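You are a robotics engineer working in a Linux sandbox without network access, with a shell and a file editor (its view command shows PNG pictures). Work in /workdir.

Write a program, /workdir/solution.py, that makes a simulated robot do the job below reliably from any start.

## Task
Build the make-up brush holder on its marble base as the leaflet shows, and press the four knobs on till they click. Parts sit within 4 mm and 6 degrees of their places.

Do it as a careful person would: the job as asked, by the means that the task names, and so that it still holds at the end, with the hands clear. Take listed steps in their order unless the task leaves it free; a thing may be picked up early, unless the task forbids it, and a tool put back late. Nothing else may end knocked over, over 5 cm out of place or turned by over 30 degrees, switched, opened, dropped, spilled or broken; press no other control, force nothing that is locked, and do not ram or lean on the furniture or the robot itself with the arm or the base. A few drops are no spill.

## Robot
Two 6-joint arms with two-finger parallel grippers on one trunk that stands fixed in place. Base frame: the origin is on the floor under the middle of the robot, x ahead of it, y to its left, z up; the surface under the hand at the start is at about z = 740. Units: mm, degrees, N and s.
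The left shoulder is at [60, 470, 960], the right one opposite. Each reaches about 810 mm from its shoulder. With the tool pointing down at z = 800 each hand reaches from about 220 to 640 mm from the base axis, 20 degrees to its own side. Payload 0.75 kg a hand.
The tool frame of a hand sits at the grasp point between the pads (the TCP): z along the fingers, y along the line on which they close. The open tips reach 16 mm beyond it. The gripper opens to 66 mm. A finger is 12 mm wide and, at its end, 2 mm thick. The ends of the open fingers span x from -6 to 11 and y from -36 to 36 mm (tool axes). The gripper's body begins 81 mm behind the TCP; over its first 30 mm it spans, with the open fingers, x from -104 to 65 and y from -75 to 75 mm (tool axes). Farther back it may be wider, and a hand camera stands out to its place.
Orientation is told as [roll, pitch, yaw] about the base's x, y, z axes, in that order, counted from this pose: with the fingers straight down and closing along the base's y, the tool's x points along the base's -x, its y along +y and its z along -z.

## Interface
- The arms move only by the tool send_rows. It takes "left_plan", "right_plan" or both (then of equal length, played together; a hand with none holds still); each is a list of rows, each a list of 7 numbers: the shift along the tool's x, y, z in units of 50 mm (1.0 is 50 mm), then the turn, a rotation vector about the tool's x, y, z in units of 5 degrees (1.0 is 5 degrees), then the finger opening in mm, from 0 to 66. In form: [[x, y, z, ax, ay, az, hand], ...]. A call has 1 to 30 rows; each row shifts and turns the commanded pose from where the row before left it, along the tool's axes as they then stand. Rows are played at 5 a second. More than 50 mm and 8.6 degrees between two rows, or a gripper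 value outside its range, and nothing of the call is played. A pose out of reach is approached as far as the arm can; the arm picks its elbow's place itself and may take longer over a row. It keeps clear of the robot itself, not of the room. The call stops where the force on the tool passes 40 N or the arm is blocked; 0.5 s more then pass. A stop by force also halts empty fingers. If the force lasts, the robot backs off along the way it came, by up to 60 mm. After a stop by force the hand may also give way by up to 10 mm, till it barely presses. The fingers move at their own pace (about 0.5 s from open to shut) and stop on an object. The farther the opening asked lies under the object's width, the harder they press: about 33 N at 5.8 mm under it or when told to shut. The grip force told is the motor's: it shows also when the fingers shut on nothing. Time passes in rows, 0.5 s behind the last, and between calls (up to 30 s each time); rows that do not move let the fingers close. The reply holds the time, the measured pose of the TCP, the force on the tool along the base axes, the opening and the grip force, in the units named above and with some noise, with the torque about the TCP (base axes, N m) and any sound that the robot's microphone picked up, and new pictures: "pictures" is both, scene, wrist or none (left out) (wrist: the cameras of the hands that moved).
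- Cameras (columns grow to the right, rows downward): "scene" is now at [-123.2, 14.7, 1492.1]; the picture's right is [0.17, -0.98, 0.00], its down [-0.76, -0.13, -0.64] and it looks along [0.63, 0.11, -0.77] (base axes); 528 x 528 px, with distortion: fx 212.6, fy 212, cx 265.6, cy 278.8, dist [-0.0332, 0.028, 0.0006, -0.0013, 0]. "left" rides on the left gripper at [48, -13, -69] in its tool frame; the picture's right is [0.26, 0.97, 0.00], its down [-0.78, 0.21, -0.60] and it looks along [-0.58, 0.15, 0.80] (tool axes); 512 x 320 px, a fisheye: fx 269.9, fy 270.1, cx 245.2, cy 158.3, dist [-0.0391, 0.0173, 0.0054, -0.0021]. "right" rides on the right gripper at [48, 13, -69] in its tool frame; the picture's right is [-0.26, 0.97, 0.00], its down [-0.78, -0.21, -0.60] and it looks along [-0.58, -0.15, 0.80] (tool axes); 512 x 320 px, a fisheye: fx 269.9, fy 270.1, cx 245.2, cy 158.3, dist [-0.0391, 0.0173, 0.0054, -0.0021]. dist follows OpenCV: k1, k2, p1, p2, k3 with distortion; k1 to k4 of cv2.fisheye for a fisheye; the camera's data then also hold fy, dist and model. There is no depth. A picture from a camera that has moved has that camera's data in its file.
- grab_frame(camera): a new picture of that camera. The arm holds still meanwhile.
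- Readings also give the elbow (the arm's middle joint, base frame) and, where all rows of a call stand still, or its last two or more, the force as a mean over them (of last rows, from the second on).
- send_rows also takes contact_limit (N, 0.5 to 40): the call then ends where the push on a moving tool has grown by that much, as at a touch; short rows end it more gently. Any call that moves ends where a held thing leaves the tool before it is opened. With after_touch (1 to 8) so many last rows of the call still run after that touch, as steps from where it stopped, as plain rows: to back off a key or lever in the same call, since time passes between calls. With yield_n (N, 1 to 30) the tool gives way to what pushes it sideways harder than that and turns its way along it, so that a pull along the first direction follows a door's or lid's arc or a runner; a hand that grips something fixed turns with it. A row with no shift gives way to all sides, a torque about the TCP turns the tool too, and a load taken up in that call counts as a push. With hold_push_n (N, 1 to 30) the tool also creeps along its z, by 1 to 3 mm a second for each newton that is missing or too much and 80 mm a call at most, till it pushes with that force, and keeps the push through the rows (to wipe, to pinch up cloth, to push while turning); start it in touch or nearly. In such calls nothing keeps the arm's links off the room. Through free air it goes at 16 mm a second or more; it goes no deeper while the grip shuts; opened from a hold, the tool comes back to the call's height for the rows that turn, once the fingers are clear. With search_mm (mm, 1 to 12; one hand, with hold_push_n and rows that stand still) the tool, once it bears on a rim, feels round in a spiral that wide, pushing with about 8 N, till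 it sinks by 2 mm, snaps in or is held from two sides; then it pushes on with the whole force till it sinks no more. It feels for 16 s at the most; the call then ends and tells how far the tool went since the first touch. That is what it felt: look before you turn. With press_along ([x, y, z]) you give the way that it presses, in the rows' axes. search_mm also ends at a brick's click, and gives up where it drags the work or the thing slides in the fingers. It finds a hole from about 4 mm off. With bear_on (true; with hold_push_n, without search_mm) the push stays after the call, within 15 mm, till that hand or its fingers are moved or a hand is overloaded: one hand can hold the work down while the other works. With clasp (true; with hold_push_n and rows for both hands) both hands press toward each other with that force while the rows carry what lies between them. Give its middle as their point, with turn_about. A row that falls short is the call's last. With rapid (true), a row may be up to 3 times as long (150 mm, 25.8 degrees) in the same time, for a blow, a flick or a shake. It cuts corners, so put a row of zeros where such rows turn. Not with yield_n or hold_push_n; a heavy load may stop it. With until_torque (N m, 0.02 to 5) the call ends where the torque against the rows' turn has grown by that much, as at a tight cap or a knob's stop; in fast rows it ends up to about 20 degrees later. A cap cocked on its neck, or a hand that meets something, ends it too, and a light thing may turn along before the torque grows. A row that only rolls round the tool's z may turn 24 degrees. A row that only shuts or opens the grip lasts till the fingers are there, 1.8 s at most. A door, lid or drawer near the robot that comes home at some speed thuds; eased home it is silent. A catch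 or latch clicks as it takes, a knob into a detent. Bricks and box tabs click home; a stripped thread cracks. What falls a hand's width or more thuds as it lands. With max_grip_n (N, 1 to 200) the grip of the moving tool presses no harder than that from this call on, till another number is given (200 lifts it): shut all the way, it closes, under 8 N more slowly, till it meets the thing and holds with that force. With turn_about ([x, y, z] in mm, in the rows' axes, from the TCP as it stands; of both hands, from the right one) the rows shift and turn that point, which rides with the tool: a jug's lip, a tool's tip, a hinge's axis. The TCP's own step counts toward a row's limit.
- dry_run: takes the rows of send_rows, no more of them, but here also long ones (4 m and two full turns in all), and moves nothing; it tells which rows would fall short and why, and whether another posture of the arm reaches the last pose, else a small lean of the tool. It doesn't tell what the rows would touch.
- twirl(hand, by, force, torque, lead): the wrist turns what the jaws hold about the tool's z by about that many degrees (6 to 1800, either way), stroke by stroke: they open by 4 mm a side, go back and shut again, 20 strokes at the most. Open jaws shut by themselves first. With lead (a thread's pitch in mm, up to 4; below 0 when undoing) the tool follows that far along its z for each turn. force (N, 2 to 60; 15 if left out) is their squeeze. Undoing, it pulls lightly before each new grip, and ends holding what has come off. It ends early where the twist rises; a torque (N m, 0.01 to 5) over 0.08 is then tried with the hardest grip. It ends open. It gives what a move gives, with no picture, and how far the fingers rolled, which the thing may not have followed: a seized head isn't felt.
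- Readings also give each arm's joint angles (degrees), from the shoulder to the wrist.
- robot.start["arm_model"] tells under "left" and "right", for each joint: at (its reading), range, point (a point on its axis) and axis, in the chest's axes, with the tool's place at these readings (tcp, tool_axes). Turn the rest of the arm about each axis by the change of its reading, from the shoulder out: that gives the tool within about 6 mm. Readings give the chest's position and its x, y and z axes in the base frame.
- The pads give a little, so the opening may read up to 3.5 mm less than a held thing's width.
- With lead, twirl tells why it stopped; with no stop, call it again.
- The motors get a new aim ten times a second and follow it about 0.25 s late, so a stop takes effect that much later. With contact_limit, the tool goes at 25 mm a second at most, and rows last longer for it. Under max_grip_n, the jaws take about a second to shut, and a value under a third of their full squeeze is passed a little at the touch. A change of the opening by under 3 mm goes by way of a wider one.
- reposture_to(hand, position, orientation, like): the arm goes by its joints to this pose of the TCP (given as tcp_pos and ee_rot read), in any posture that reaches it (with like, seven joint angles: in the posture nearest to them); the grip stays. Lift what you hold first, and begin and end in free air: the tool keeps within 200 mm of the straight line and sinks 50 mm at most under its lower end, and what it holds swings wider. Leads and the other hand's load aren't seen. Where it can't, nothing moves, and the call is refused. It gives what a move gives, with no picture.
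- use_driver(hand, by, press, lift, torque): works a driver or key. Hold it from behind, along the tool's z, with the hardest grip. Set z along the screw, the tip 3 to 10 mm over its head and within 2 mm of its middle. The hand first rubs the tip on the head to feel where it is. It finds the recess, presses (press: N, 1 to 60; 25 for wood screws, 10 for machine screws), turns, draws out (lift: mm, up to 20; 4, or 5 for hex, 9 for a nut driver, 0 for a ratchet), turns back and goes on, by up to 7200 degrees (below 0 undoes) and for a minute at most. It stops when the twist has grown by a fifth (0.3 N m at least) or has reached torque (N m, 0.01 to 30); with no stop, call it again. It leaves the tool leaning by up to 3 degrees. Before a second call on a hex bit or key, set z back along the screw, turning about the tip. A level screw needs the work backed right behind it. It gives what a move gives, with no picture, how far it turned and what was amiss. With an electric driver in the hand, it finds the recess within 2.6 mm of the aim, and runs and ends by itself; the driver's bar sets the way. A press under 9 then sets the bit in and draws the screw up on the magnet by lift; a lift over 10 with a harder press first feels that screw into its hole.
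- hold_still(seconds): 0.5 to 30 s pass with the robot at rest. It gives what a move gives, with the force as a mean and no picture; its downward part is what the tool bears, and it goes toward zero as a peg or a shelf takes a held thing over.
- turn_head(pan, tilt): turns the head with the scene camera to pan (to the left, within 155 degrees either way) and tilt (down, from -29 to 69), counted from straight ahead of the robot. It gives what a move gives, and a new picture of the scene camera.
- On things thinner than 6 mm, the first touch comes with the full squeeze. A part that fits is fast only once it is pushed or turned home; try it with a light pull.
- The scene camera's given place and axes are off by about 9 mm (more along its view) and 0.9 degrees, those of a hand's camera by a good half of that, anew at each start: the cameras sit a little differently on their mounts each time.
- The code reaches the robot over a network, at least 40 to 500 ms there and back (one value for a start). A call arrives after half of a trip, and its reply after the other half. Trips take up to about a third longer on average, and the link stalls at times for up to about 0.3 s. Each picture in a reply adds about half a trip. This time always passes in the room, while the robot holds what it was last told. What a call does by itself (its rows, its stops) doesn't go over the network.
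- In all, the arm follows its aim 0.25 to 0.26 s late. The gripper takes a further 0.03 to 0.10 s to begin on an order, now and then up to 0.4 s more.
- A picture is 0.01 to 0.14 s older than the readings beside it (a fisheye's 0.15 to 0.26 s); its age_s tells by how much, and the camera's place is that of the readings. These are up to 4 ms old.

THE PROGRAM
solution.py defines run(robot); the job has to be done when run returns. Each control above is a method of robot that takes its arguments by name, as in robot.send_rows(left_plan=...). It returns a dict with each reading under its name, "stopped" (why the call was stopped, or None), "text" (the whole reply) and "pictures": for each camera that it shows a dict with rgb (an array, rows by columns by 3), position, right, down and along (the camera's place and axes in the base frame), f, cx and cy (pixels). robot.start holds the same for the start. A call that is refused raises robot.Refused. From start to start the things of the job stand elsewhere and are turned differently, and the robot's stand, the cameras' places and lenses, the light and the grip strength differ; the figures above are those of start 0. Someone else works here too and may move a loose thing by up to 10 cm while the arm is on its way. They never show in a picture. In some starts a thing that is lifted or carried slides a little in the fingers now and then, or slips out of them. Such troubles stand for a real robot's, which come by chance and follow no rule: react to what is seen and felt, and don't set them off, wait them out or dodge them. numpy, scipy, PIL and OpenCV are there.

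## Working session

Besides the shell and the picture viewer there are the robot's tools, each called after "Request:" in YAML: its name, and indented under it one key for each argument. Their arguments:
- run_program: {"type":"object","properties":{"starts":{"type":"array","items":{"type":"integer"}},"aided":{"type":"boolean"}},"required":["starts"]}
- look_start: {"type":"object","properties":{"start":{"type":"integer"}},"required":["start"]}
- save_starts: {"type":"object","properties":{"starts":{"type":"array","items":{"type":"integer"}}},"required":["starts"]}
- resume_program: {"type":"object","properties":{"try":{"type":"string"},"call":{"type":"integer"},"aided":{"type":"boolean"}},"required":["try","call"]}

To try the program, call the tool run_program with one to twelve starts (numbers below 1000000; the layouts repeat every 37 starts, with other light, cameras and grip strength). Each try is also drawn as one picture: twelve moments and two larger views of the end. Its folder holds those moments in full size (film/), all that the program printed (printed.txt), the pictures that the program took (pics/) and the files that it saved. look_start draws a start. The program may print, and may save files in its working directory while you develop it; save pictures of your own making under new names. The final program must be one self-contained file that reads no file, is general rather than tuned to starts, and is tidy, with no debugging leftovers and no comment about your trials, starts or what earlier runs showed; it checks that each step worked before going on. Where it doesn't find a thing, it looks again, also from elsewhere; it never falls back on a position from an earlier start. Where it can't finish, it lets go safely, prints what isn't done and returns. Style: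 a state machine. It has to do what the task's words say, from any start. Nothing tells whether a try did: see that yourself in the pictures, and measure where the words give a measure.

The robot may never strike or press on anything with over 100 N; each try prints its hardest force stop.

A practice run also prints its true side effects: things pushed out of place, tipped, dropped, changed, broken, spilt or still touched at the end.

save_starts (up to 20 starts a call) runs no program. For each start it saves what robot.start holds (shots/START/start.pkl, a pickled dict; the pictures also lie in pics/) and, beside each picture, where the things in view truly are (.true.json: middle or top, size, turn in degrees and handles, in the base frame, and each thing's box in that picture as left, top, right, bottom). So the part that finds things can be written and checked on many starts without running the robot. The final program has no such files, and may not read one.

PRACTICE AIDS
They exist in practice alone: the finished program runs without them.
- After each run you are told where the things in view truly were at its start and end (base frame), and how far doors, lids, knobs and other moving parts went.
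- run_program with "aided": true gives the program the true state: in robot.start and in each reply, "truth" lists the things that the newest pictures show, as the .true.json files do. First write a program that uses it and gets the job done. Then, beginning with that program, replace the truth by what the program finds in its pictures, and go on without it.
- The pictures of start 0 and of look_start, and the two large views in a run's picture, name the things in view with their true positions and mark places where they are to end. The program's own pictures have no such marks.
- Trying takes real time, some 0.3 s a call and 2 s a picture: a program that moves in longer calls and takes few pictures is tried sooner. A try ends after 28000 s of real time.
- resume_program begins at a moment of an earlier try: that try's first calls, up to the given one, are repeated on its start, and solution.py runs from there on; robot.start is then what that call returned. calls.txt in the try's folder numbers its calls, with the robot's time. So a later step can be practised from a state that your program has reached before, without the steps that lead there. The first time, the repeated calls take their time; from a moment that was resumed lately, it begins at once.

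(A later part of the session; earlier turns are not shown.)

```bash
cd /workdir; python dev/build.py tmp/dbg.py; python -c "import solution"; cat src/a_geom.py src/b_shapes.py
```

```text
"""Builds the make-up brush holder: dividers, posts, panes, frame and knobs on the marble base."""
import heapq
import itertools

import cv2
import numpy as np
from scipy.spatial import ConvexHull
from scipy.spatial.transform import Rotation

# ---------------------------------------------------------------- geometry

TABLE_Z = 740.0
DOWN = np.diag([-1.0, 1.0, -1.0])
UP = np.array([0.0, 0.0, 1.0])
RAD = np.pi / 180


def turn(vec):
    """Rotation matrix of a rotation vector in degrees."""
    return cv2.Rodrigues(np.asarray(vec, float) * RAD)[0]


def turn_of(R):
    """Rotation vector, in degrees, of a rotation matrix."""
    return Rotation.from_matrix(R).as_rotvec(degrees=True)


def frame(pos=(0, 0, 0), R=None, yaw=0.0):
    T = np.eye(4)
    T[:3, :3] = turn([0, 0, yaw]) if R is None else R
    T[:3, 3] = pos
    return T


def inverse(T):
    return frame(-T[:3, :3].T @ T[:3, 3], T[:3, :3].T)


def apply(T, points):
    return np.asarray(points, float) @ T[:3, :3].T + T[:3, 3]


def twist(v):
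    return frame(v[:3], turn(v[3:6]))


def twist_of(T):
    return np.r_[T[:3, 3], turn_of(T[:3, :3])]


def shifted(T, d):
    return frame(T[:3, 3] + d, T[:3, :3])


def about(point, vec):
    """A turn about a point."""
    return frame(point, turn(vec)) @ frame(-np.asarray(point, float))


def raised(height):
    return frame((0, 0, height))


def gap(A, B):
    """Shift and turn, along the world's axes, that take pose A to pose B."""
    return np.r_[B[:3, 3] - A[:3, 3], turn_of(B[:3, :3] @ A[:3, :3].T)]


def nudged(T, v):
    return frame(T[:3, 3] + v[:3], turn(v[3:6]) @ T[:3, :3])


def adjoint(T):
    """Maps a small twist in the frame T (mm, degrees) to the outer frame."""
    R, A = T[:3, :3], np.zeros((6, 6))
    A[:3, :3] = A[3:, 3:] = R
    A[:3, 3:] = np.cross(T[:3, 3], R.T).T * RAD
    return A


def norm(v):
    return float(np.linalg.norm(v))


def unit(v):
    v = np.asarray(v, float)
    return v / (np.linalg.norm(v, axis=-1, keepdims=True) + 1e-12)


def wrap(angle, period=360.0):
    return (angle + period / 2) % period - period / 2


def yaw_of(T):
    return np.degrees(np.arctan2(T[1, 0] - T[0, 1], T[0, 0] + T[1, 1]))


def lean_of(T):
    return np.degrees(np.arccos(np.clip(T[2, 2], -1, 1)))


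def bearing(v):
    return np.degrees(np.arctan2(v[1], v[0]))


def hand_axes(heading, tilt=0.0):
    """Tool pointing down, its camera looking along heading, the fingers tilted that way."""
    return turn([0, 0, heading]) @ turn([0, -tilt, 0]) @ DOWN


def read_pose(reply, side):
    R = Rotation.from_euler("xyz", reply[side + "_ee_rot"], degrees=True).as_matrix()
    return frame(reply[side + "_tcp_pos"], R @ DOWN)


def camera_pose(pic):
    u, _, v = np.linalg.svd(np.c_[pic["right"], pic["down"], pic["along"]])
    return frame(pic["position"], u @ v)


def project(pic, P):
    """Pixels of points given in the camera's frame."""
    k = pic["dist"]
    if pic["model"] == "fisheye":
        r = np.hypot(P[..., 0], P[..., 1]) + 1e-9
        t = np.minimum(np.arctan2(r, P[..., 2]), 1.6)
        s = t * t
        d = t * (1 + s * (k[0] + s * (k[1] + s * (k[2] + s * k[3])))) / r
        x, y = d * P[..., 0], d * P[..., 1]
    else:
        z = np.maximum(P[..., 2], 1e-3)
        a, b = P[..., 0] / z, P[..., 1] / z
        s = np.minimum(a * a + b * b, 4.0)
        d = 1 + s * (k[0] + s * (k[1] + s * k[4]))
        x = a * d + 2 * k[2] * a * b + k[3] * (s + 2 * a * a)
        y = b * d + 2 * k[3] * a * b + k[2] * (s + 2 * b * b)
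    return np.stack([pic["f"] * x + pic["cx"], pic["fy"] * y + pic["cy"]], -1)


def rays(pic, uv):
    """Unit rays, in the camera's frame, through pixels."""
    K = np.array([[pic["f"], 0, pic["cx"]], [0, pic["fy"], pic["cy"]], [0, 0, 1.0]])
    uv = np.asarray(uv, float).reshape(-1, 1, 2)
    undo = cv2.fisheye.undistortPoints if pic["model"] == "fisheye" else cv2.undistortPoints
    xy = undo(uv, K, np.asarray(pic["dist"], float)).reshape(-1, 2)
    return unit(np.c_[xy, np.ones(len(xy))])


def sample(image, uv, nearest=False, border=0):
    uv = uv.astype(np.float32)
    mode = cv2.INTER_NEAREST if nearest else cv2.INTER_LINEAR
    return cv2.remap(image, uv[..., 0], uv[..., 1], mode, borderValue=border)


# ---------------------------------------------------------------- shapes of the parts

# How the logarithm of (red, green, blue) changes on stepping off a material.
OFF_GOLD = (0.0, -0.7, 0.7)
OFF_PINK = (-0.5, 1.0, -0.5)
OFF_TEAL = (0.8, -0.8, 0.0)
OFF_PEARL = (0.3, -0.25, -0.35)
OFF_WHITE = (0.5, -0.05, -0.5)
OFF_GREY = (0.9, 0.0, -0.9)
OFF_BLACK = (0.6, 0.3, 0.0)
DARKER = (-0.33, -0.33, -0.33)
ANY = (0.0, 0.0, 0.0)

GOLD, PINK, GREEN, GREY, PALE, WOOD = range(6)  # the colours that are told apart

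BASE_HALF, BASE_HEIGHT = 60.0, 17.0
PITCH, SOCKET_HALF, SOCKET_DEPTH = 44.0, 8.2, 11.5
GROOVE_HALF, GROOVE_WIDTH, GROOVE_DEPTH = 38.9, 3.8, 4.0
POST_HALF, POST_BODY, POST_HEIGHT, PIN_RADIUS = 7.85, 95.0, 112.0, 2.9
PLATE_HALF = 1.5
PANE_SIZE, DIVIDER_SIZE = (79.0, 83.0), (77.0, 80.0)
FRAME_HALF, FRAME_INNER, FRAME_HEIGHT, HOLE_RADIUS = 54.0, 37.0, 6.0, 3.4
KNOB_RADIUS, KNOB_HEIGHT = 8.8, 17.7


class Shape:
    """Edge points and dots of colour of a thing, with the boxes that it fills."""

    def __init__(self, colour):
        self.colour = colour
        self.rows = np.zeros((0, 20))  # point, tangent, two face normals, two contrasts, share, step
        self.dots = np.zeros((0, 5))  # point, colour, weight
        self.boxes = []
        self.profile = None

    def edge(self, a, b, n1, n2, crease=ANY, rim=None, step=3.0, margin=1.0, worth=None):
        """A straight edge between two faces; crease is the contrast from the first to the second."""
        a, b = np.array(a, float), np.array(b, float)
        length = norm(b - a)
        count = max(1, int((length - 2 * margin) / step) + 1)
        along = np.linspace(margin, length - margin, count) if count > 1 else np.array([length / 2])
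        worth = min(count, 1 + length / 30) if worth is None else worth
        rest = np.r_[unit(b - a), n1, n2, self.colour if rim is None else rim, crease, worth / count, step]
        points = a + np.outer(along, unit(b - a))
        self.rows = np.r_[self.rows, np.c_[points, np.tile(rest, (count, 1))]]

    def loop(self, corners, z, facing=1, trim=1.0, **options):
        """The edges round a level face; corners run anticlockwise round the solid."""
        for a, b in zip(corners, np.roll(corners, -1, 0)):
            out = unit([b[1] - a[1], a[0] - b[0], 0])
            self.edge((*a, z), (*b, z), (0, 0, facing), out, margin=trim, **options)

    def ring(self, centre, radius, z, facing=1, hole=False, count=12, **options):
        angles = np.arange(count) * 2 * np.pi / count * (-1 if hole else 1)
        corners = np.c_[np.cos(angles), np.sin(angles)] * radius / np.cos(np.pi / count) + centre
        self.loop(corners, z, facing, worth=3 / count, step=9.0, trim=0.0, **options)

    def box(self, low, high):
        self.boxes.append((low, high))

    def paint(self, points, tint, weight=1.0):
        """Points that show a colour; with a weight below 0, points that do not."""
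        self.dots = np.r_[self.dots, np.c_[points, np.tile((tint, weight / len(points)), (len(points), 1))]]

    def cloud(self):
        """A few points that span the part."""
        return self.rows[::1 + len(self.rows) // 90, :3]

    def span(self):
        boxes = np.array(self.boxes, float)
        return boxes[:, 0].min(0), boxes[:, 1].max(0)

    def filling(self, rng, count):
        """Random points inside the part, most of them near its faces."""
        boxes = np.array(self.boxes, float)
        sizes = np.sqrt(np.prod(boxes[:, 1] - boxes[:, 0], axis=1))
        low, high = np.moveaxis(rng.choice(boxes, count, p=sizes / sizes.sum()), 1, 0)
        return low + 1 + (high - low - 2) * rng.beta(0.5, 0.5, (count, 3))

    def seen_from(self, eye):
        """Rows of point, tangent, outward direction, contrast, share, step and a mark for rims."""
        r = self.rows
        view = eye - r[:, :3]
        first, second = (view * r[:, 6:9]).sum(1) > 0, (view * r[:, 9:12]).sum(1) > 0
        rim = (first ^ second)[:, None]
        out = np.where(rim, r[:, 6:9] + r[:, 9:12], r[:, 9:12] - r[:, 6:9])
        rows = np.c_[r[:, :6], out, np.where(rim, r[:, 12:15], r[:, 15:18]), r[:, 18:20], rim][first | second]
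        return rows if self.profile is None else np.r_[rows, self.round_rim(eye)]

    def round_rim(self, eye):
        """The outline of the turned portion, whose profile holds radius, height and slope."""
        radius, z, slope = self.profile.T
        out_r, out_z = np.cos(slope * RAD), np.sin(slope * RAD)
        c = (out_r * radius + out_z * (z - eye[2])) / (out_r * norm(eye[:2]) + 1e-9)
        keep = np.tile(abs(c) < 1, 2)
        swing = np.arccos(np.clip(c, -1, 1))
        phi = np.arctan2(eye[1], eye[0]) + np.r_[swing, -swing]
        radial = np.c_[np.cos(phi), np.sin(phi)]
        points = np.c_[radial * np.tile(radius, 2)[:, None], np.tile(z, 2)]
        normal = np.c_[radial * np.tile(out_r, 2)[:, None], np.tile(out_z, 2)]
        rest = np.tile(np.r_[self.colour, 0.3, 1.5, 1.0], (len(phi), 1))
        return np.c_[points, unit(np.cross(normal, eye - points)), normal, rest][keep]


def rectangle(half_x, half_y, centre=(0, 0)):
    return np.array([(-half_x, -half_y), (half_x, -half_y), (half_x, half_y), (-half_x, half_y)]) + centre


def square(half, z, stops):
    """Points on the four sides of a level square."""
    side = np.array([(half, y, z) for y in stops])
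    return np.concatenate([side @ turn([0, 0, 90 * k]).T for k in range(4)])


CORNERS = rectangle(PITCH, PITCH)


def corners_of(low, high):
    return np.array([(x, y, z) for x in (low[0], high[0]) for y in (low[1], high[1]) for z in (low[2], high[2])])


def base_shape():
    """Origin in the middle of the top face."""
    s = Shape(OFF_GREY)
    s.loop(rectangle(BASE_HALF, BASE_HALF), 0, trim=6.0, step=4.0, crease=DARKER)
    for corner in CORNERS:
        s.loop(rectangle(SOCKET_HALF, SOCKET_HALF, corner)[::-1], 0, crease=DARKER, rim=DARKER, step=2.5)
    w, n = GROOVE_WIDTH / 2, GROOVE_HALF
    arm = np.array([(w, -w, 0), (n, -w, 0), (n, w, 0)])
    cross = np.concatenate([arm @ turn([0, 0, 90 * k]).T for k in range(4)])[::-1, :2]
    s.loop(cross, 0, crease=DARKER, rim=DARKER, trim=1.5)
    s.box((-BASE_HALF + 1, -BASE_HALF + 1, -BASE_HEIGHT), (BASE_HALF - 1, BASE_HALF - 1, 0))
    s.paint(np.r_[square(55, 0, (-28, 0, 28, 55)), square(22, 0, (22,))], PALE, 1.0)
    s.paint(square(67, 0, (-50, -25, 0, 25, 50)), PALE, -0.8)
    s.paint(square(PITCH, 0, (PITCH,)), PALE, -0.2)
    return s


def plate_shape(size, colour, tint, slot=None):
    """Origin in the middle of the lower edge, x along it; slot gives the heights of the cut."""
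    s = Shape(colour)
    w, h, t = size[0] / 2, size[1], PLATE_HALF
    spans = [(-w, w)] if slot is None else [(-w, -4.0), (4.0, w)]
    for y in (-1, 1):
        for x in (-1, 1):
            s.edge((x * w, y * t, 0), (x * w, y * t, h), (0, y, 0), (x, 0, 0), margin=2.5)
            if slot:
                s.edge((x * 1.9, y * t, slot[0]), (x * 1.9, y * t, slot[1]), (0, y, 0), (-x, 0, 0), margin=5.0)
        for a, b in spans:
            s.edge((a, y * t, h), (b, y * t, h), (0, y, 0), (0, 0, 1), margin=2.5)
            s.edge((a, y * t, 0), (b, y * t, 0), (0, y, 0), (0, 0, -1), margin=2.5)
    for x in (-1, 1):
        s.edge((x * w, -t, h), (x * w, t, h), (x, 0, 0), (0, 0, 1), worth=0.5)
    if slot is None:
        s.box((-w, -t, 0), (w, t, h))
    else:
        s.box((-w, -t, 0), (-1.9, t, h))
        s.box((1.9, -t, 0), (w, t, h))
        s.box((-3, -t, slot[1] % h), (3, t, slot[0] or h))
    s.paint([(x, 0, z) for x in (7 - w, 10, w - 7) for z in (h - 30, h - 6)], tint)
    return s


def post_shape():
    """Origin in the middle of the foot."""
    s = Shape(OFF_GOLD)
    a, g, top = POST_HALF, 2.0, POST_BODY
    for k in range(4):
        R = turn([0, 0, 90 * k])
        x, y = R[:, 0], R[:, 1]
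        s.edge(a * (x + y), a * (x + y) + top * UP, x, y, margin=3.0)
        for side in (-1, 1):
            lip = a * x + side * g * y
            s.edge(lip, lip + top * UP, x, -side * y, crease=DARKER, rim=DARKER, margin=4.0, step=4.0, worth=2)
            for z, facing in ((0, -UP), (top, UP)):
                s.edge(lip + z * UP, a * (x + side * y) + z * UP, x, facing, step=1.5, margin=1.4, worth=0.7)
    s.profile = np.array([(PIN_RADIUS, top + z, 0) for z in (2, 4, 6, 8, 10, 12)])
    s.ring((0, 0), 1.6, POST_HEIGHT - 0.3, count=6)
    s.box((-a, -a, 0), (a, a, top))
    s.box((-2, -2, top), (2, 2, POST_HEIGHT))
    s.paint([(0, 0, z) for z in (22, 45, 68, 91)], GOLD)
    return s


def frame_shape():
    """Origin in the middle of the underside."""
    s = Shape(OFF_GOLD)
    a, b, h = FRAME_HALF, FRAME_INNER, FRAME_HEIGHT
    for z, facing in ((h, 1), (0, -1)):
        s.loop(rectangle(a, a), z, facing, trim=6.0, step=4.0)
        s.loop(rectangle(b, b)[::-1], z, facing, trim=4.0, step=4.0)
    for corner in CORNERS:
        s.ring(corner, HOLE_RADIUS, h, hole=True, crease=DARKER, rim=DARKER)
    for low, high in (((-a, -a), (a, -b)), ((-a, b), (a, a)), ((-a, -b), (-b, b)), ((b, -b), (a, b))):
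        s.box((*low, 0), (*high, h))
    s.paint(square(46, h, (-30, 0, 30)), GOLD, 2.0)
    s.paint(np.r_[square(25, h, (0,)), square(64, h, (-30, 30))], GOLD, -1.0)
    return s


def knob_shape():
    """Origin in the middle of the foot: a cylinder with a cap on it."""
    s = Shape(OFF_PEARL)
    r, neck = KNOB_RADIUS, KNOB_HEIGHT - KNOB_RADIUS
    dome = [(r * np.cos(a * RAD), neck + r * np.sin(a * RAD), a) for a in range(3, 90, 4)]
    s.profile = np.array([(r, z, 0) for z in np.linspace(2.5, neck - 1, 3)] + dome)
    for angle in range(0, 360, 20):
        out, along = turn([0, 0, angle])[:, :2].T
        for radius, z, first, second, crease, worth in ((r - 1, 0, unit(out - UP), -UP, DARKER, 0.3),
                                                        (r, 1, out, unit(out - UP), ANY, 0.15),
                                                        (r, 10.8, unit(out + 0.3 * UP), out, DARKER, 0.25)):
            middle = radius * out + z * UP
            s.edge(middle - along, middle + along, first, second, crease, worth=worth)
    s.ring((0, 0), 3.2, 0, facing=-1, hole=True, count=8, crease=DARKER, rim=DARKER)
    s.box((-6, -6, 0), (6, 6, 10))
    s.box((-3, -3, 0), (3, 3, 16))
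    s.paint(np.r_[square(3.5, 11, (0,)), [(0, 0, 15)]], PALE, 1.0)
    s.paint(np.r_[square(19, 9, (0,)), square(14, 9, (14,))], PALE, -1.5)
    return s


def block_shape(*boxes):
    """An obstacle that is never fitted."""
    s = Shape(ANY)
    s.boxes = list(boxes)
    return s


def leaflet_shape():
    """A sheet that leans back on an easel; origin in the middle of its foot."""
    s = block_shape(*(((15 * k - 4, -214, 0), (170, 214, 34 * k + 34)) for k in range(8)))
    lean = turn([0, 25, 0]).T
    for weight, y, z in ((1.0, 202, 9), (-1.0, 220, -12)):
        rim = [(0, v, z) for v in np.linspace(-195, 195, 14)] + [(0, v, h) for v in (-y, y) for h in range(20, 150, 30)]
        s.paint(np.array(rim) @ lean, PALE, weight)
    return s


DECK = block_shape(((-300, -620, 800), (188, 620, 835)))  # the plate that the arms stand on
RACK = block_shape(((-75, -27, 0), (75, 223, 10)), ((-31, -17, 0), (-17, 217, 29)), ((17, -17, 0), (31, 217, 29)))
BOARD = block_shape(((-172, -125, 0), (28, 125, 9)), ((-15, -112, 0), (15, 112, 22)),
                    ((-162, 20, 0), (-38, 30, 21)), ((-162, 80, 0), (-38, 90, 21)))


# One finger: x and z as in the tool's frame, y outward from its tip's inner face.
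FINGER_EDGES = (((6.4, 0, 16), (-0.86, 0, 16), (0, -0.5, 1)),
                ((-1.7, 0.25, 13.6), (-23.25, 6.25, -45), (-1, -1, 0.3)),
                ((9.3, 3.1, 14), (17.7, 21.4, -28.2), (1, 1, 0.5)))
FINGER_HULLS = ([(7, 0, 16), (-1, 0, 16), (9, 2.2, 16), (-1, 2.2, 16), (19, 5, -38), (20, 25, -38),
                 (-20, 5, -38), (-20, 25, -38)],
                [(x, y, z) for y in (5, 29) for x, z in ((19, -38), (26, -45), (28, -53), (24, -60), (20, -62),
                                                         (-26, -62), (-20, -38))],
                [(x, y, z) for x in (-26, 20) for y in (6, 32) for z in (-60, -85)])
BODY_HULLS = ([(x, y, z) for x in (-22, 22) for y in (-75, 75) for z in (-81, -110)],
              [(x, y, z) for x in (-30, 30) for y in (-32, 32) for z in (-81, -230)],
              [(x, y, z) for x in (-106, -30) for y in (-26, 26) for z in (-81, -140)],
              [(x, y, z) for x in (22, 68) for y in (-28, 28) for z in (-58, -100)])


def finger_hulls(width):
    return [(np.array(h) + (0, width / 2, 0)) * (1, side, 1) for h in FINGER_HULLS for side in (-1, 1)]


def fingers_shape(width):
    s = Shape(OFF_BLACK)
    for side in (-1, 1):
        for a, b, out in FINGER_EDGES:
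            a, b = ((np.array(p) + (0, width / 2, 0)) * (1, side, 1) for p in (a, b))
            towards = unit(np.array([48, 0, -69]) - (a + b) / 2)
            across = unit(np.cross(b - a, towards))
            across *= np.sign(across @ (np.array(out) * (1, side, 1)))
            s.edge(a, b, 0.2 * across + towards, 0.2 * across - towards, step=2.0, margin=1.8, worth=norm(b - a) / 7)
    return s
```

```bash
cd /workdir; cat src/c_filter.py src/ca_find.py
```

```text
# ---------------------------------------------------------------- what is known of the poses

class Belief:
    """A Kalman filter over the arms' errors and the poses of the cameras and the parts."""

    def __init__(self):
        self.cov = np.zeros((0, 0))
        self.members = []

    def join(self, member, size):
        start = len(self.cov)
        self.cov = np.pad(self.cov, (0, size))
        self.members.append(member)
        return slice(start, start + size)

    def forget(self, slot, sigmas):
        self.cov[slot, :] = self.cov[:, slot] = 0
        self.cov[slot, slot] = np.diag(np.square(np.asarray(sigmas, float)))

    def root(self):
        values, vectors = np.linalg.eigh((self.cov + self.cov.T) / 2)
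        keep = values > 1e-9
        return vectors[:, keep] * np.sqrt(values[keep])

    def correct(self, change):
        for member in self.members:
            member.correct(change[member.slot])

    def save(self):
        return [member.local.copy() for member in self.members], self.cov.copy()

    def restore(self, saved):
        for member, local in zip(self.members, saved[0]):
            member.local = local.copy()
        self.cov = saved[1].copy()


class Body:
    """A frame whose pose in its parent's frame is uncertain."""

    def __init__(self, belief, name, shape=None):
        self.belief, self.name, self.shape = belief, name, shape
        self.slot = belief.join(self, 6)
        self.parent, self.local, self.placed = None, np.eye(4), False

    def put(self, parent, local, sigmas):
        self.parent, self.local, self.placed = parent, local, True
        self.belief.forget(self.slot, sigmas)

    def found(self):
        return self.placed and (not isinstance(self.parent, Body) or self.parent.found())

    def loosen(self, sigmas, about=None):
        """Adds doubt along the axes of this frame, or of the world pose given."""
        A = np.eye(6) if about is None else adjoint(inverse(self.pose()) @ about)
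        self.belief.cov[self.slot, self.slot] += A @ np.diag(np.square(sigmas)) @ A.T

    def fade(self, keep, sigmas):
        """Lets a small random offset drift on."""
        self.local = twist(keep * twist_of(self.local))
        self.belief.cov[self.slot, :] *= keep
        self.belief.cov[:, self.slot] *= keep
        self.loosen(np.sqrt(1 - keep ** 2) * np.asarray(sigmas))

    def join(self, parent):
        """Goes over to another parent, staying where it is."""
        T, A = self.pose(), np.eye(len(self.belief.cov))
        A[self.slot] = adjoint(inverse(T)) @ (self.slope() - (0 if parent is None else parent.slope()))
        self.belief.cov = A @ self.belief.cov @ A.T
        self.parent, self.local = parent, T if parent is None else inverse(parent.pose()) @ T

    def correct(self, change):
        self.local = self.local @ twist(change)

    def pose(self):
        return self.local if self.parent is None else self.parent.pose() @ self.local

    def place(self):
        return self.pose()[:3, 3]

    def slope(self):
        """How the pose's twist about the world's origin depends on the filter's state."""
        A = np.zeros((6, len(self.belief.cov))) if self.parent is None else self.parent.slope()
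        A[:, self.slot] += adjoint(self.pose())
        return A


class Chain:
    """An arm's kinematics; its state holds the joints' offsets and how they give under weight."""

    UPPER, FOREARM, HAND = np.array([59.6, 0.0, 300.0]), 300.0, 199.7
    LOWEST = np.array([-120, -60, 35, -130, 14, -168])
    HIGHEST = np.array([120, 68.5, 165, 130, 120, 168])
    ERRORS = [0, 0, 0, 0, 0, 0, 0.02, -0.1, -0.2, -0.2]
    ERROR_SIGMAS = [1.1, 0.9, 0.9, 2.6, 1.8, 2.6, 0.05, 0.12, 0.3, 0.5]

    def __init__(self, belief, shoulder):
        self.belief, self.slot, self.shoulder = belief, belief.join(self, 10), shoulder
        self.local = np.array(self.ERRORS)
        belief.forget(self.slot, self.ERROR_SIGMAS)
        self.q, self.cache = np.zeros(6), (None, None)

    def walk(self, q):
        """The tool's pose, and the joints' points and axes, at angles q."""
        waist = turn([0, 0, q[0]])
        fore = waist @ turn([0, q[1] + q[2], 0])
        rolled = fore @ turn([0, 0, q[3]])
        R = rolled @ turn([0, q[4], 0]) @ turn([0, 0, q[5]])
        elbow = self.shoulder + waist @ turn([0, q[1], 0]) @ self.UPPER
        wrist = elbow + self.FOREARM * fore[:, 2]
        points = np.array([self.shoulder, self.shoulder, elbow, wrist, wrist, wrist])
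        axes = np.array([UP, waist[:, 1], waist[:, 1], fore[:, 2], rolled[:, 1], R[:, 2]])
        return frame(wrist + self.HAND * R[:, 2], R), points, axes

    def forward(self, q):
        return self.walk(q)[0]

    def solve(self, T):
        """The angles that give pose T with the elbow up; a stretched arm if it is too far."""
        x, y, h = T[:3, 3] - self.HAND * T[:3, 2] - self.shoulder
        a, b, r = norm(self.UPPER), self.FOREARM, np.hypot(x, y)
        crook = np.arctan2(self.UPPER[0], self.UPPER[2])
        bend = np.arccos(np.clip((r * r + h * h - a * a - b * b) / (2 * a * b), -1, 1))
        lift = np.arctan2(r, h) - np.arctan2(b * np.sin(bend), a + b * np.cos(bend))
        q = np.degrees([np.arctan2(y, x), lift - crook, bend + crook])
        M = (turn([0, 0, q[0]]) @ turn([0, q[1] + q[2], 0])).T @ T[:3, :3]
        wrist = [np.arctan2(M[1, 2], M[0, 2]), np.arccos(np.clip(M[2, 2], -1, 1)), np.arctan2(M[2, 1], -M[2, 0])]
        return np.r_[q, np.degrees(wrist)]

    def allows(self, q):
        return bool((q > self.LOWEST).all() and (q < self.HIGHEST).all())

    def jacobian(self, q, point):
        _, points, axes = self.walk(q)
        return np.r_[np.cross(axes, point - points).T * RAD, axes.T]

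    def loads(self, q):
        """The rough torques of the arm's weight on the four joints that bear it."""
        T, points, axes = self.walk(q)
        arms = np.array([points[2], points[3], apply(T, (-8, 0, -110))]) - points[1:5, None]
        masses = np.array([(0.55, 0.6, 0.85), (0, 0.6, 0.85), (0, 0, 0.85), (0, 0, 0.85)])
        moment = (arms * masses[..., None]).sum(1)
        return (moment[:, 0] * axes[1:5, 1] - moment[:, 1] * axes[1:5, 0]) * 0.00981

    def error(self, q):
        """True angles less read angles."""
        return self.local[:6] + np.r_[0, self.local[6:] * self.loads(q), 0]

    def loosen(self):
        """Gives up some of what has been learnt of the joints' offsets."""
        self.belief.cov[self.slot, self.slot] += np.diag(np.square(0.45 * np.array(self.ERROR_SIGMAS)))

    def correct(self, change):
        self.local = self.local + change

    def pose(self):
        key = self.q.tobytes() + self.local.tobytes()
        if self.cache[0] != key:
            self.cache = key, self.forward(self.q + self.error(self.q))
        return self.cache[1]

    def slope(self):
        J = self.jacobian(self.q + self.error(self.q), np.zeros(3))
        A = np.zeros((6, len(self.belief.cov)))
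        A[:, self.slot] = np.c_[J, J[:, 1:5] * self.loads(self.q)]
        return A


def blocked(eye, points, bodies):
    """Tells which points lie behind a part."""
    result = np.zeros(len(points), bool)
    for body in bodies if len(points) else ():
        into = inverse(body.pose())
        origin = apply(into, eye)
        ray = apply(into, points) - origin + 1e-9
        boxes = np.array(body.shape.boxes, float)
        a, b = (boxes[:, None, 0] + 0.2 - origin) / ray, (boxes[:, None, 1] - 0.2 - origin) / ray
        enter, leave = np.minimum(a, b).max(-1), np.maximum(a, b).min(-1)
        result |= ((enter < leave) & (enter < 1) & (leave > 0)).any(0)
    return result


class View:
    """One picture, and the fit of the parts' edges to it."""

    PIXEL_SIGMA, FAR = 0.4, 5000.0

    def __init__(self, pic, camera, bodies, hulls):
        self.pic, self.camera, self.bodies, self.belief = pic, camera, bodies, camera.belief
        self.image = cv2.GaussianBlur(pic["rgb"].astype(np.float32), (0, 0), 0.6)
        self.rng = np.random.default_rng(0)
        depth = np.where(cv2.blur(pic["rgb"].max(-1), (3, 3)) < 7, 0, self.depth_of(hulls))
        self.depth = cv2.erode(depth, np.ones((7, 7), np.uint8), borderValue=0)
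        self.hidden = (self.depth < self.FAR).astype(np.uint8)
        self.support = self.exposed = 0.0

    def pixels(self, points):
        return project(self.pic, apply(inverse(self.camera.pose()), points))

    def cells(self, points):
        """The columns and rows at which points show, and whether they are in the picture."""
        u, v = np.moveaxis(np.round(self.pixels(points)).astype(int), -1, 0)
        inside = (u >= 0) & (u < self.image.shape[1]) & (v >= 0) & (v < self.image.shape[0])
        return u * inside, v * inside, inside

    def depth_of(self, hulls):
        """For each pixel, how far away the nearest of the convex pieces is."""
        rows, columns = self.image.shape[:2]
        lines = rays(self.pic, np.dstack(np.meshgrid(np.arange(0.5, columns, 2), np.arange(0.5, rows, 2))))
        depth, into = np.full(len(lines), self.FAR, np.float32), inverse(self.camera.pose())
        for hull in hulls:
            points = apply(into, hull)
            middle = points.mean(0)
            radius = np.linalg.norm(points - middle, axis=1).max()
            near = np.flatnonzero(np.linalg.norm(np.cross(lines, middle), axis=1) < radius)
            planes = np.unique(ConvexHull(points).equations.round(5), axis=0)
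            slant = planes[:, :3] @ lines[near].T + 1e-12
            hit = -planes[:, 3:] / slant
            enter, leave = np.where(slant < 0, hit, 0).max(0), np.where(slant > 0, hit, self.FAR).min(0)
            depth[near] = np.minimum(depth[near], np.where(enter < leave, enter, self.FAR))
        return cv2.resize(depth.reshape(rows // 2, -1), (columns, rows), interpolation=cv2.INTER_NEAREST)

    def edges(self, bodies):
        """The visible edge points of the bodies (pixel, normal, contrast, depth), their shares and slopes."""
        C = self.camera.pose()
        rows = []
        for k, body in enumerate(bodies):
            T = body.pose()
            r = body.shape.seen_from(apply(inverse(T), C[:3, 3]))
            R = T[:3, :3].T
            rows.append(np.c_[apply(T, r[:, :3]), r[:, 3:6] @ R, r[:, 6:9] @ R, r[:, 9:], np.full(len(r), k)])
        r = np.concatenate(rows)
        u, v, inside = self.cells(r[:, :3])
        front = np.linalg.norm(r[:, :3] - C[:3, 3], axis=1) - 3
        keep = inside & (self.depth[v, u] > front) & (unit(r[:, :3] - C[:3, 3]) @ C[:3, 2] > 0.3)
        keep[keep] = ~blocked(C[:3, 3], r[keep, :3], {*self.bodies, *bodies})
        r, uv, front = r[keep], self.pixels(r[keep, :3]), front[keep]
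        rate = np.stack([self.pixels(r[:, :3] + 0.05 * e) - uv for e in np.eye(3)], -1) / 0.05
        along = np.einsum("nij,nj->ni", rate, r[:, 3:6])
        normal = unit(np.c_[-along[:, 1], along[:, 0]])
        pull = np.einsum("ni,nij->nj", normal, rate)
        sign = np.where((pull * r[:, 6:9]).sum(1) < 0, -1.0, 1.0)[:, None]
        normal, pull = normal * sign, pull * sign
        spacing = np.linalg.norm(along, axis=1) * r[:, 13]
        share = r[:, 12] * np.clip(spacing / 1.5, 0.1, 1) * self.clearness(uv, normal, spacing, r[:, 14] > 0)
        lever = np.c_[pull, np.cross(r[:, :3], pull) * RAD]
        slope, owner, own = np.zeros((len(r), len(self.belief.cov))), r[:, 15].astype(int), self.camera.slope()
        for k, body in enumerate(bodies):
            slope[owner == k] = lever[owner == k] @ (body.slope() - own)
        keep = share > 0
        return np.c_[uv, normal, r[:, 9:12], front][keep], share[keep], slope[keep]

    @staticmethod
    def clearness(uv, normal, spacing, rim):
        """Less trust for edge points with a parallel edge right beside them."""
        uv, normal = uv.astype(np.float32), normal.astype(np.float32)
        tangent = np.c_[-normal[:, 1], normal[:, 0]]
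        across = abs(normal @ uv.T - (normal * uv).sum(1)[:, None])
        along = abs(tangent @ uv.T - (tangent * uv).sum(1)[:, None])
        near = (across < 2.8) & (along < 0.6 * spacing[None]) & (abs(normal @ normal.T) > 0.9)
        np.fill_diagonal(near, False)
        return np.where(near.any(1), np.where(rim, 0.35, 0.1), 1.0)

    def peaks(self, marks, reach):
        """Offsets and merits of the strongest steps in colour along each edge point's normal."""
        uv, normal, contrast, depth = np.split(marks, [2, 4, 7], axis=1)
        steps = np.arange(-reach - 1.5, reach + 1.51, 0.5)
        line = uv[:, None] + normal[:, None] * steps[None, :, None]
        side = np.c_[-normal[:, 1], normal[:, 0]][:, None]
        profile = sum(sample(self.image, line + side * k) for k in (-1.5, 0, 1.5)) / 3
        change = profile[:, 3:] - profile[:, :-3]
        change = (change[:, 1:] + change[:, :-1]) / 2
        size = np.linalg.norm(change, axis=-1)
        relative = change / (profile[:, 2:-2] + 18)
        plain = np.sqrt(np.square(relative).mean(-1))
        fitting = (relative * contrast[:, None]).sum(-1)
        strength = np.where(fitting > -0.25 * plain, 0.7 * plain + np.maximum(fitting, 0), 0.25 * plain)
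        strength[sample(self.depth, line[:, 2:-2], True) < depth] = 0
        a, b, c = size[:, :-2], size[:, 1:-1], size[:, 2:]
        merit = np.square(strength[:, 1:-1])
        merit = merit / (merit + 0.09 ** 2) * ((b >= a) & (b > c))
        offset = steps[3:-3] + 0.25 * (a - c) / np.minimum(a - 2 * b + c, -1e-6)
        best = np.argsort(-merit, axis=1)[:, :int(3 + reach / 3)]
        return np.take_along_axis(offset, best, 1), np.take_along_axis(merit, best, 1)

    def settle(self, z, B, base, share, offset, merit, widths):
        """Lets the edges slide into the nearest peaks; gives state, information and matches."""
        for width in widths:
            miss = offset - (B @ z - base)[:, None]
            near = merit * np.exp(-0.5 * np.square(miss / width))
            total = near.sum(1)
            weight = share * total / (total + 0.25) / max(self.PIXEL_SIGMA, 0.6 * width) ** 2
            pull = (near * miss).sum(1) / (total + 1e-9)
            information = np.eye(len(z)) + B.T @ (B * weight[:, None])
            z = z + np.linalg.solve(information, B.T @ (weight * pull) - z)
        return z, information, near.max(1)

    def search(self, B, share, offset, merit, reach):
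        """The state, among many drawn from the prior, whose edges best meet the peaks."""
        scale = np.sqrt(np.square(B).sum(1).mean())
        widths = [w for w in (4.0, 2.6, 1.7, 1.1) if w < 0.5 * scale] + [0.9, 0.9]
        grid = np.arange(-reach, reach + 0.1, 0.5)
        table = (merit[..., None] * np.exp(-0.5 * np.square((offset[..., None] - grid) / widths[0]))).max(1)
        table = ((table - table.mean(1, keepdims=True)) * share[:, None]).astype(np.float32)
        table[:, [0, -1]] = 0
        draws = self.rng.normal(0, 1.3, (int(np.clip(400 * scale, 300, 5000)), B.shape[1]))
        draws[:, 8:] *= 0.4
        draws[0] = 0
        cells = np.clip(((draws @ B.T).astype(np.float32) + reach) * 2 + 0.5, 0, len(grid) - 1).astype(np.int32)
        scores = table[np.arange(len(B)), cells].sum(1) - 0.05 * np.square(draws[:, :8]).sum(1)
        results = []
        for k in [0, *np.argsort(-scores)[:int(np.clip(4 * scale, 6, 24))]]:
            z, _, match = self.settle(draws[k], B, 0.0, share, offset, merit, np.repeat(widths, 2))
            results.append((share @ match - 0.12 * z @ z, z))
        return max(results, key=lambda result: result[0])[1]

    def fit(self, bodies, need=0.4, least=3.0):
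        """Updates the belief from the bodies' edges; False, and no change, if they are not there."""
        saved, root = self.belief.save(), self.belief.root()
        marks, share, slope = self.edges(bodies)
        self.support, self.exposed = 0.0, share.sum()
        if share.sum() < least:
            return False
        B = slope @ root
        reach = int(np.clip(3.5 * np.sqrt(np.square(B).sum(1)).max(), 4, 45))
        _, values, modes = np.linalg.svd(B, full_matrices=False)
        modes = modes[:max(1, int((values > 0.05 * np.sqrt(len(B))).sum()))].T
        few = slice(None, None, 1 + len(B) // 700)
        z = modes @ self.search((B @ modes)[few], share[few] * few.step, *self.peaks(marks[few], reach), reach)
        self.belief.correct(root @ z)
        for widths in ((1.6, 1.6, 1.2, 1.0), (1.0, 0.8, 0.7, 0.7, 0.7)):
            marks, share, slope = self.edges(bodies)
            if share.sum() < least:
                self.belief.restore(saved)
                return False
            B = slope @ root
            new, information, match = self.settle(z, B, B @ z, share, *self.peaks(marks, 4), widths)
            self.belief.correct(root @ (new - z))
            z = new
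        self.support, self.exposed = share @ match / share.sum(), share.sum()
        if self.support < need or norm(z) > 7.5:
            self.belief.restore(saved)
            return False
        self.belief.cov = root @ np.linalg.solve(information, root.T)
        return True


def guess(body, doubt, about=None, shift=np.eye(4)):
    """A function that moves the body by the shift and makes its pose less certain."""
    def make():
        body.local = body.local @ shift
        body.loosen(doubt, about)

    return make


def confirm(views, body, guesses, need=0.3, enough=0.52):
    """Fits a body under one guess after another until it matches well enough, and keeps the best.

    Gives the guess's number counted from 1, False if the body is not there, and None if it is hidden.
    """
    belief = body.belief
    start, most, chosen = belief.save(), -np.inf, False
    for number, make in enumerate(guesses, 1):
        belief.restore(start)
        make()
        fitted = [view for view in views if view.fit([body], need if number == 1 else max(need, 0.4))]
        total = sum(view.exposed for view in views)
        matched = sum(view.support * view.exposed for view in fitted)
        quality = (matched - 0.3 * sum(view.exposed for view in fitted)) / (total + 4)
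        if number == 1:
            best, exposed = belief.save(), max(view.exposed for view in views)
        if fitted and quality > most + (0.07 if chosen == 1 else 0.01):
            best, most, chosen = belief.save(), quality, number
        if exposed < 3 or matched > enough * total:
            break
    belief.restore(best)
    return chosen or (False if exposed > 5 else None)


# ---------------------------------------------------------------- finding things by their colours

TABLE_CELLS = np.dstack([*np.meshgrid(np.arange(150, 800, 8.0), np.arange(-600, 600, 8.0)), np.full((150, 82), TABLE_Z)])


def ramp(x, zero, one):
    return np.clip((x - zero) / (one - zero), 0, 1)


class Colours:
    """A picture's pixels sorted by colour, reckoned from the table's wood as that camera shows it."""

    def __init__(self, view, woods):
        self.view = view
        logs = np.log(cv2.GaussianBlur(view.image, (0, 0), 0.7) + 6)
        if view.camera not in woods:
            uv = view.pixels(TABLE_CELLS[20:-20, 20:-12])
            woods[view.camera] = np.median(sample(logs, uv)[sample(view.hidden, uv, True, 1) == 0], 0)
        red, light, blue = np.moveaxis(logs - woods[view.camera], -1, 0)
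        red, blue = red - light, blue - light
        grey = ramp(abs(red + 0.18), 0.17, 0.09) * ramp(blue, 0.08, 0.17)
        maps = [ramp(blue, -0.12, -0.26), ramp(red, 0.0, 0.1) * ramp(blue, 0.08, 0.17), ramp(red, -0.26, -0.4), grey,
                grey * ramp(light, -0.1, 0.2), ramp(np.hypot(red, blue), 0.12, 0.08) * ramp(light, -0.6, -0.4)]
        self.maps = np.dstack(maps) * (view.hidden == 0)[..., None]
        self.smooth = np.dstack([cv2.GaussianBlur(m, (0, 0), 1.3) for m in maps])

    def read(self, points, tints):
        """How much each point shows its colour, and whether it is in the picture."""
        u, v, inside = self.view.cells(points)
        return self.smooth[v, u, tints], inside & (self.view.hidden[v, u] == 0)

    def score(self, dots, places):
        """From 0 to 1, how well the dots match at each place (x, y, yaw)."""
        xy = places[:, :1] + 1j * places[:, 1:2] + np.exp(1j * RAD * places[:, 2:]) * (dots[:, 0] + 1j * dots[:, 1])
        points = np.stack([xy.real, xy.imag, np.broadcast_to(dots[:, 2], xy.shape)], -1)
        values, seen = self.read(points, dots[:, 3].astype(int))
        weights = dots[:, 4]
        match = np.where(seen, values, np.where(weights > 0, 0.45, 0.25)) @ weights
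        return match / weights[weights > 0].sum()

    def shows(self, body):
        """Whether the picture has the body's colour where it should be; None if that place is hidden."""
        dots = body.shape.dots[body.shape.dots[:, 4] > 0]
        points = apply(body.pose(), dots[:, :3])
        values, seen = self.read(points, np.where(dots[:, 3] == PALE, GREY, dots[:, 3]).astype(int))
        seen &= ~blocked(self.view.camera.place(), points, [b for b in self.view.bodies if b is not body])
        return bool(values[seen].mean() > 0.3) if seen.sum() > 1 else None

    def seeds(self, dots, count):
        """Random places that put one of the dots on a pixel of its colour."""
        rng, C, places = self.view.rng, self.view.camera.pose(), [np.zeros((0, 3))]
        marks = dots[dots[:, 4] > 0]
        for tint in np.unique(marks[:, 3]):
            pixels = np.argwhere(self.maps[..., int(tint)] > 0.5)[:, ::-1]
            if len(pixels):
                dot = rng.choice(marks[marks[:, 3] == tint], count)
                ray = rays(self.view.pic, rng.choice(pixels, count)) @ C[:3, :3].T
                hit = C[:3, 3] + ray * ((dot[:, 2] - C[2, 3]) / np.minimum(ray[:, 2], -0.01))[:, None]
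                yaw = rng.uniform(-180, 180, count)
                xy = hit[:, 0] + 1j * hit[:, 1] - np.exp(1j * RAD * yaw) * (dot[:, 0] + 1j * dot[:, 1])
                places.append(np.c_[xy.real, xy.imag, yaw])
        return np.concatenate(places)

    def spot(self, dots, allowed, least):
        """The distinct places (x, y, yaw) at which the dots match, best first."""
        places = self.seeds(dots, 16000)
        places = places[(abs(places[:, :2] - (520, 0)) < (380, 640)).all(1)]
        places = (places if allowed is None else places[allowed(places)])[:12000]
        places = distinct(places[np.argsort(-self.score(dots, places))][:1500], 12.0, 60)
        if not len(places):
            return places
        for width in (8.0, 6.0, 4.0, 3.0, 2.0, 1.0):
            tried = places[:, None] + self.view.rng.normal(0, width, (16, 3)) * (1, 1, 0.7) * (np.arange(16) > 0)[:, None]
            scores = self.score(dots, tried.reshape(-1, 3)).reshape(-1, 16)
            places, best = tried[np.arange(len(places)), scores.argmax(1)], scores.max(1)
        return distinct(places[np.argsort(-best)][:(best > least).sum()], 16.0, 12)

    def knobs(self, shape):
        """The places (x, y) of small pale things with no pale thing beside them."""
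        return self.spot(shape.dots + (0, 0, TABLE_Z + 3, 0, 0), None, 0.88)[:, :2]

    def table(self):
        """Points of bare table."""
        values, seen = self.read(TABLE_CELLS, WOOD)
        bare = cv2.morphologyEx((seen & (values > 0.7)).astype(np.uint8), cv2.MORPH_OPEN, np.ones((5, 5), np.uint8))
        return TABLE_CELLS[bare > 0][:, :2]


def distinct(places, apart, most):
    kept = []
    while len(places) and len(kept) < most:
        kept.append(places[0])
        places = places[np.linalg.norm(places[:, :2] - places[0, :2], axis=1) > apart]
    return np.reshape(kept, (-1, 3))


def locate(colours, body, members, height=0.0, allowed=None):
    """Finds a thing that stands on the table by its colours, then by the edges of it and of what it holds."""
    view, belief = colours.view, body.belief
    pieces = [(body.shape.dots, np.eye(4))] + [(member.shape.dots, member.local) for member in members]
    dots = np.concatenate([np.c_[apply(raised(TABLE_Z + height) @ T, d[:, :3]), d[:, 3:]] for d, T in pieces])
    edged = [piece for piece in (body, *members) if len(piece.shape.rows)]
    before, saved = (body.parent, body.placed, view.bodies), belief.save()
    view.bodies = list({*view.bodies, body, *members})
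    for x, y, yaw in colours.spot(dots, allowed, 0.6)[:4]:
        body.put(None, frame((x, y, TABLE_Z + height), yaw=yaw), [4, 4, 0.4, 0.15, 0.15, 2.5])
        if view.fit(edged, need=0.42, least=0.25 * body_share(edged)):
            if body in edged or sum(colours.shows(member) is True for member in members) >= 0.6 * len(members):
                return True
        belief.restore(saved)
    body.parent, body.placed, view.bodies = before
    return False


def body_share(bodies):
    """The weight of edges that a clear view of the bodies would give."""
    return sum(0.4 * body.shape.rows[:, 18].sum() for body in bodies)
```

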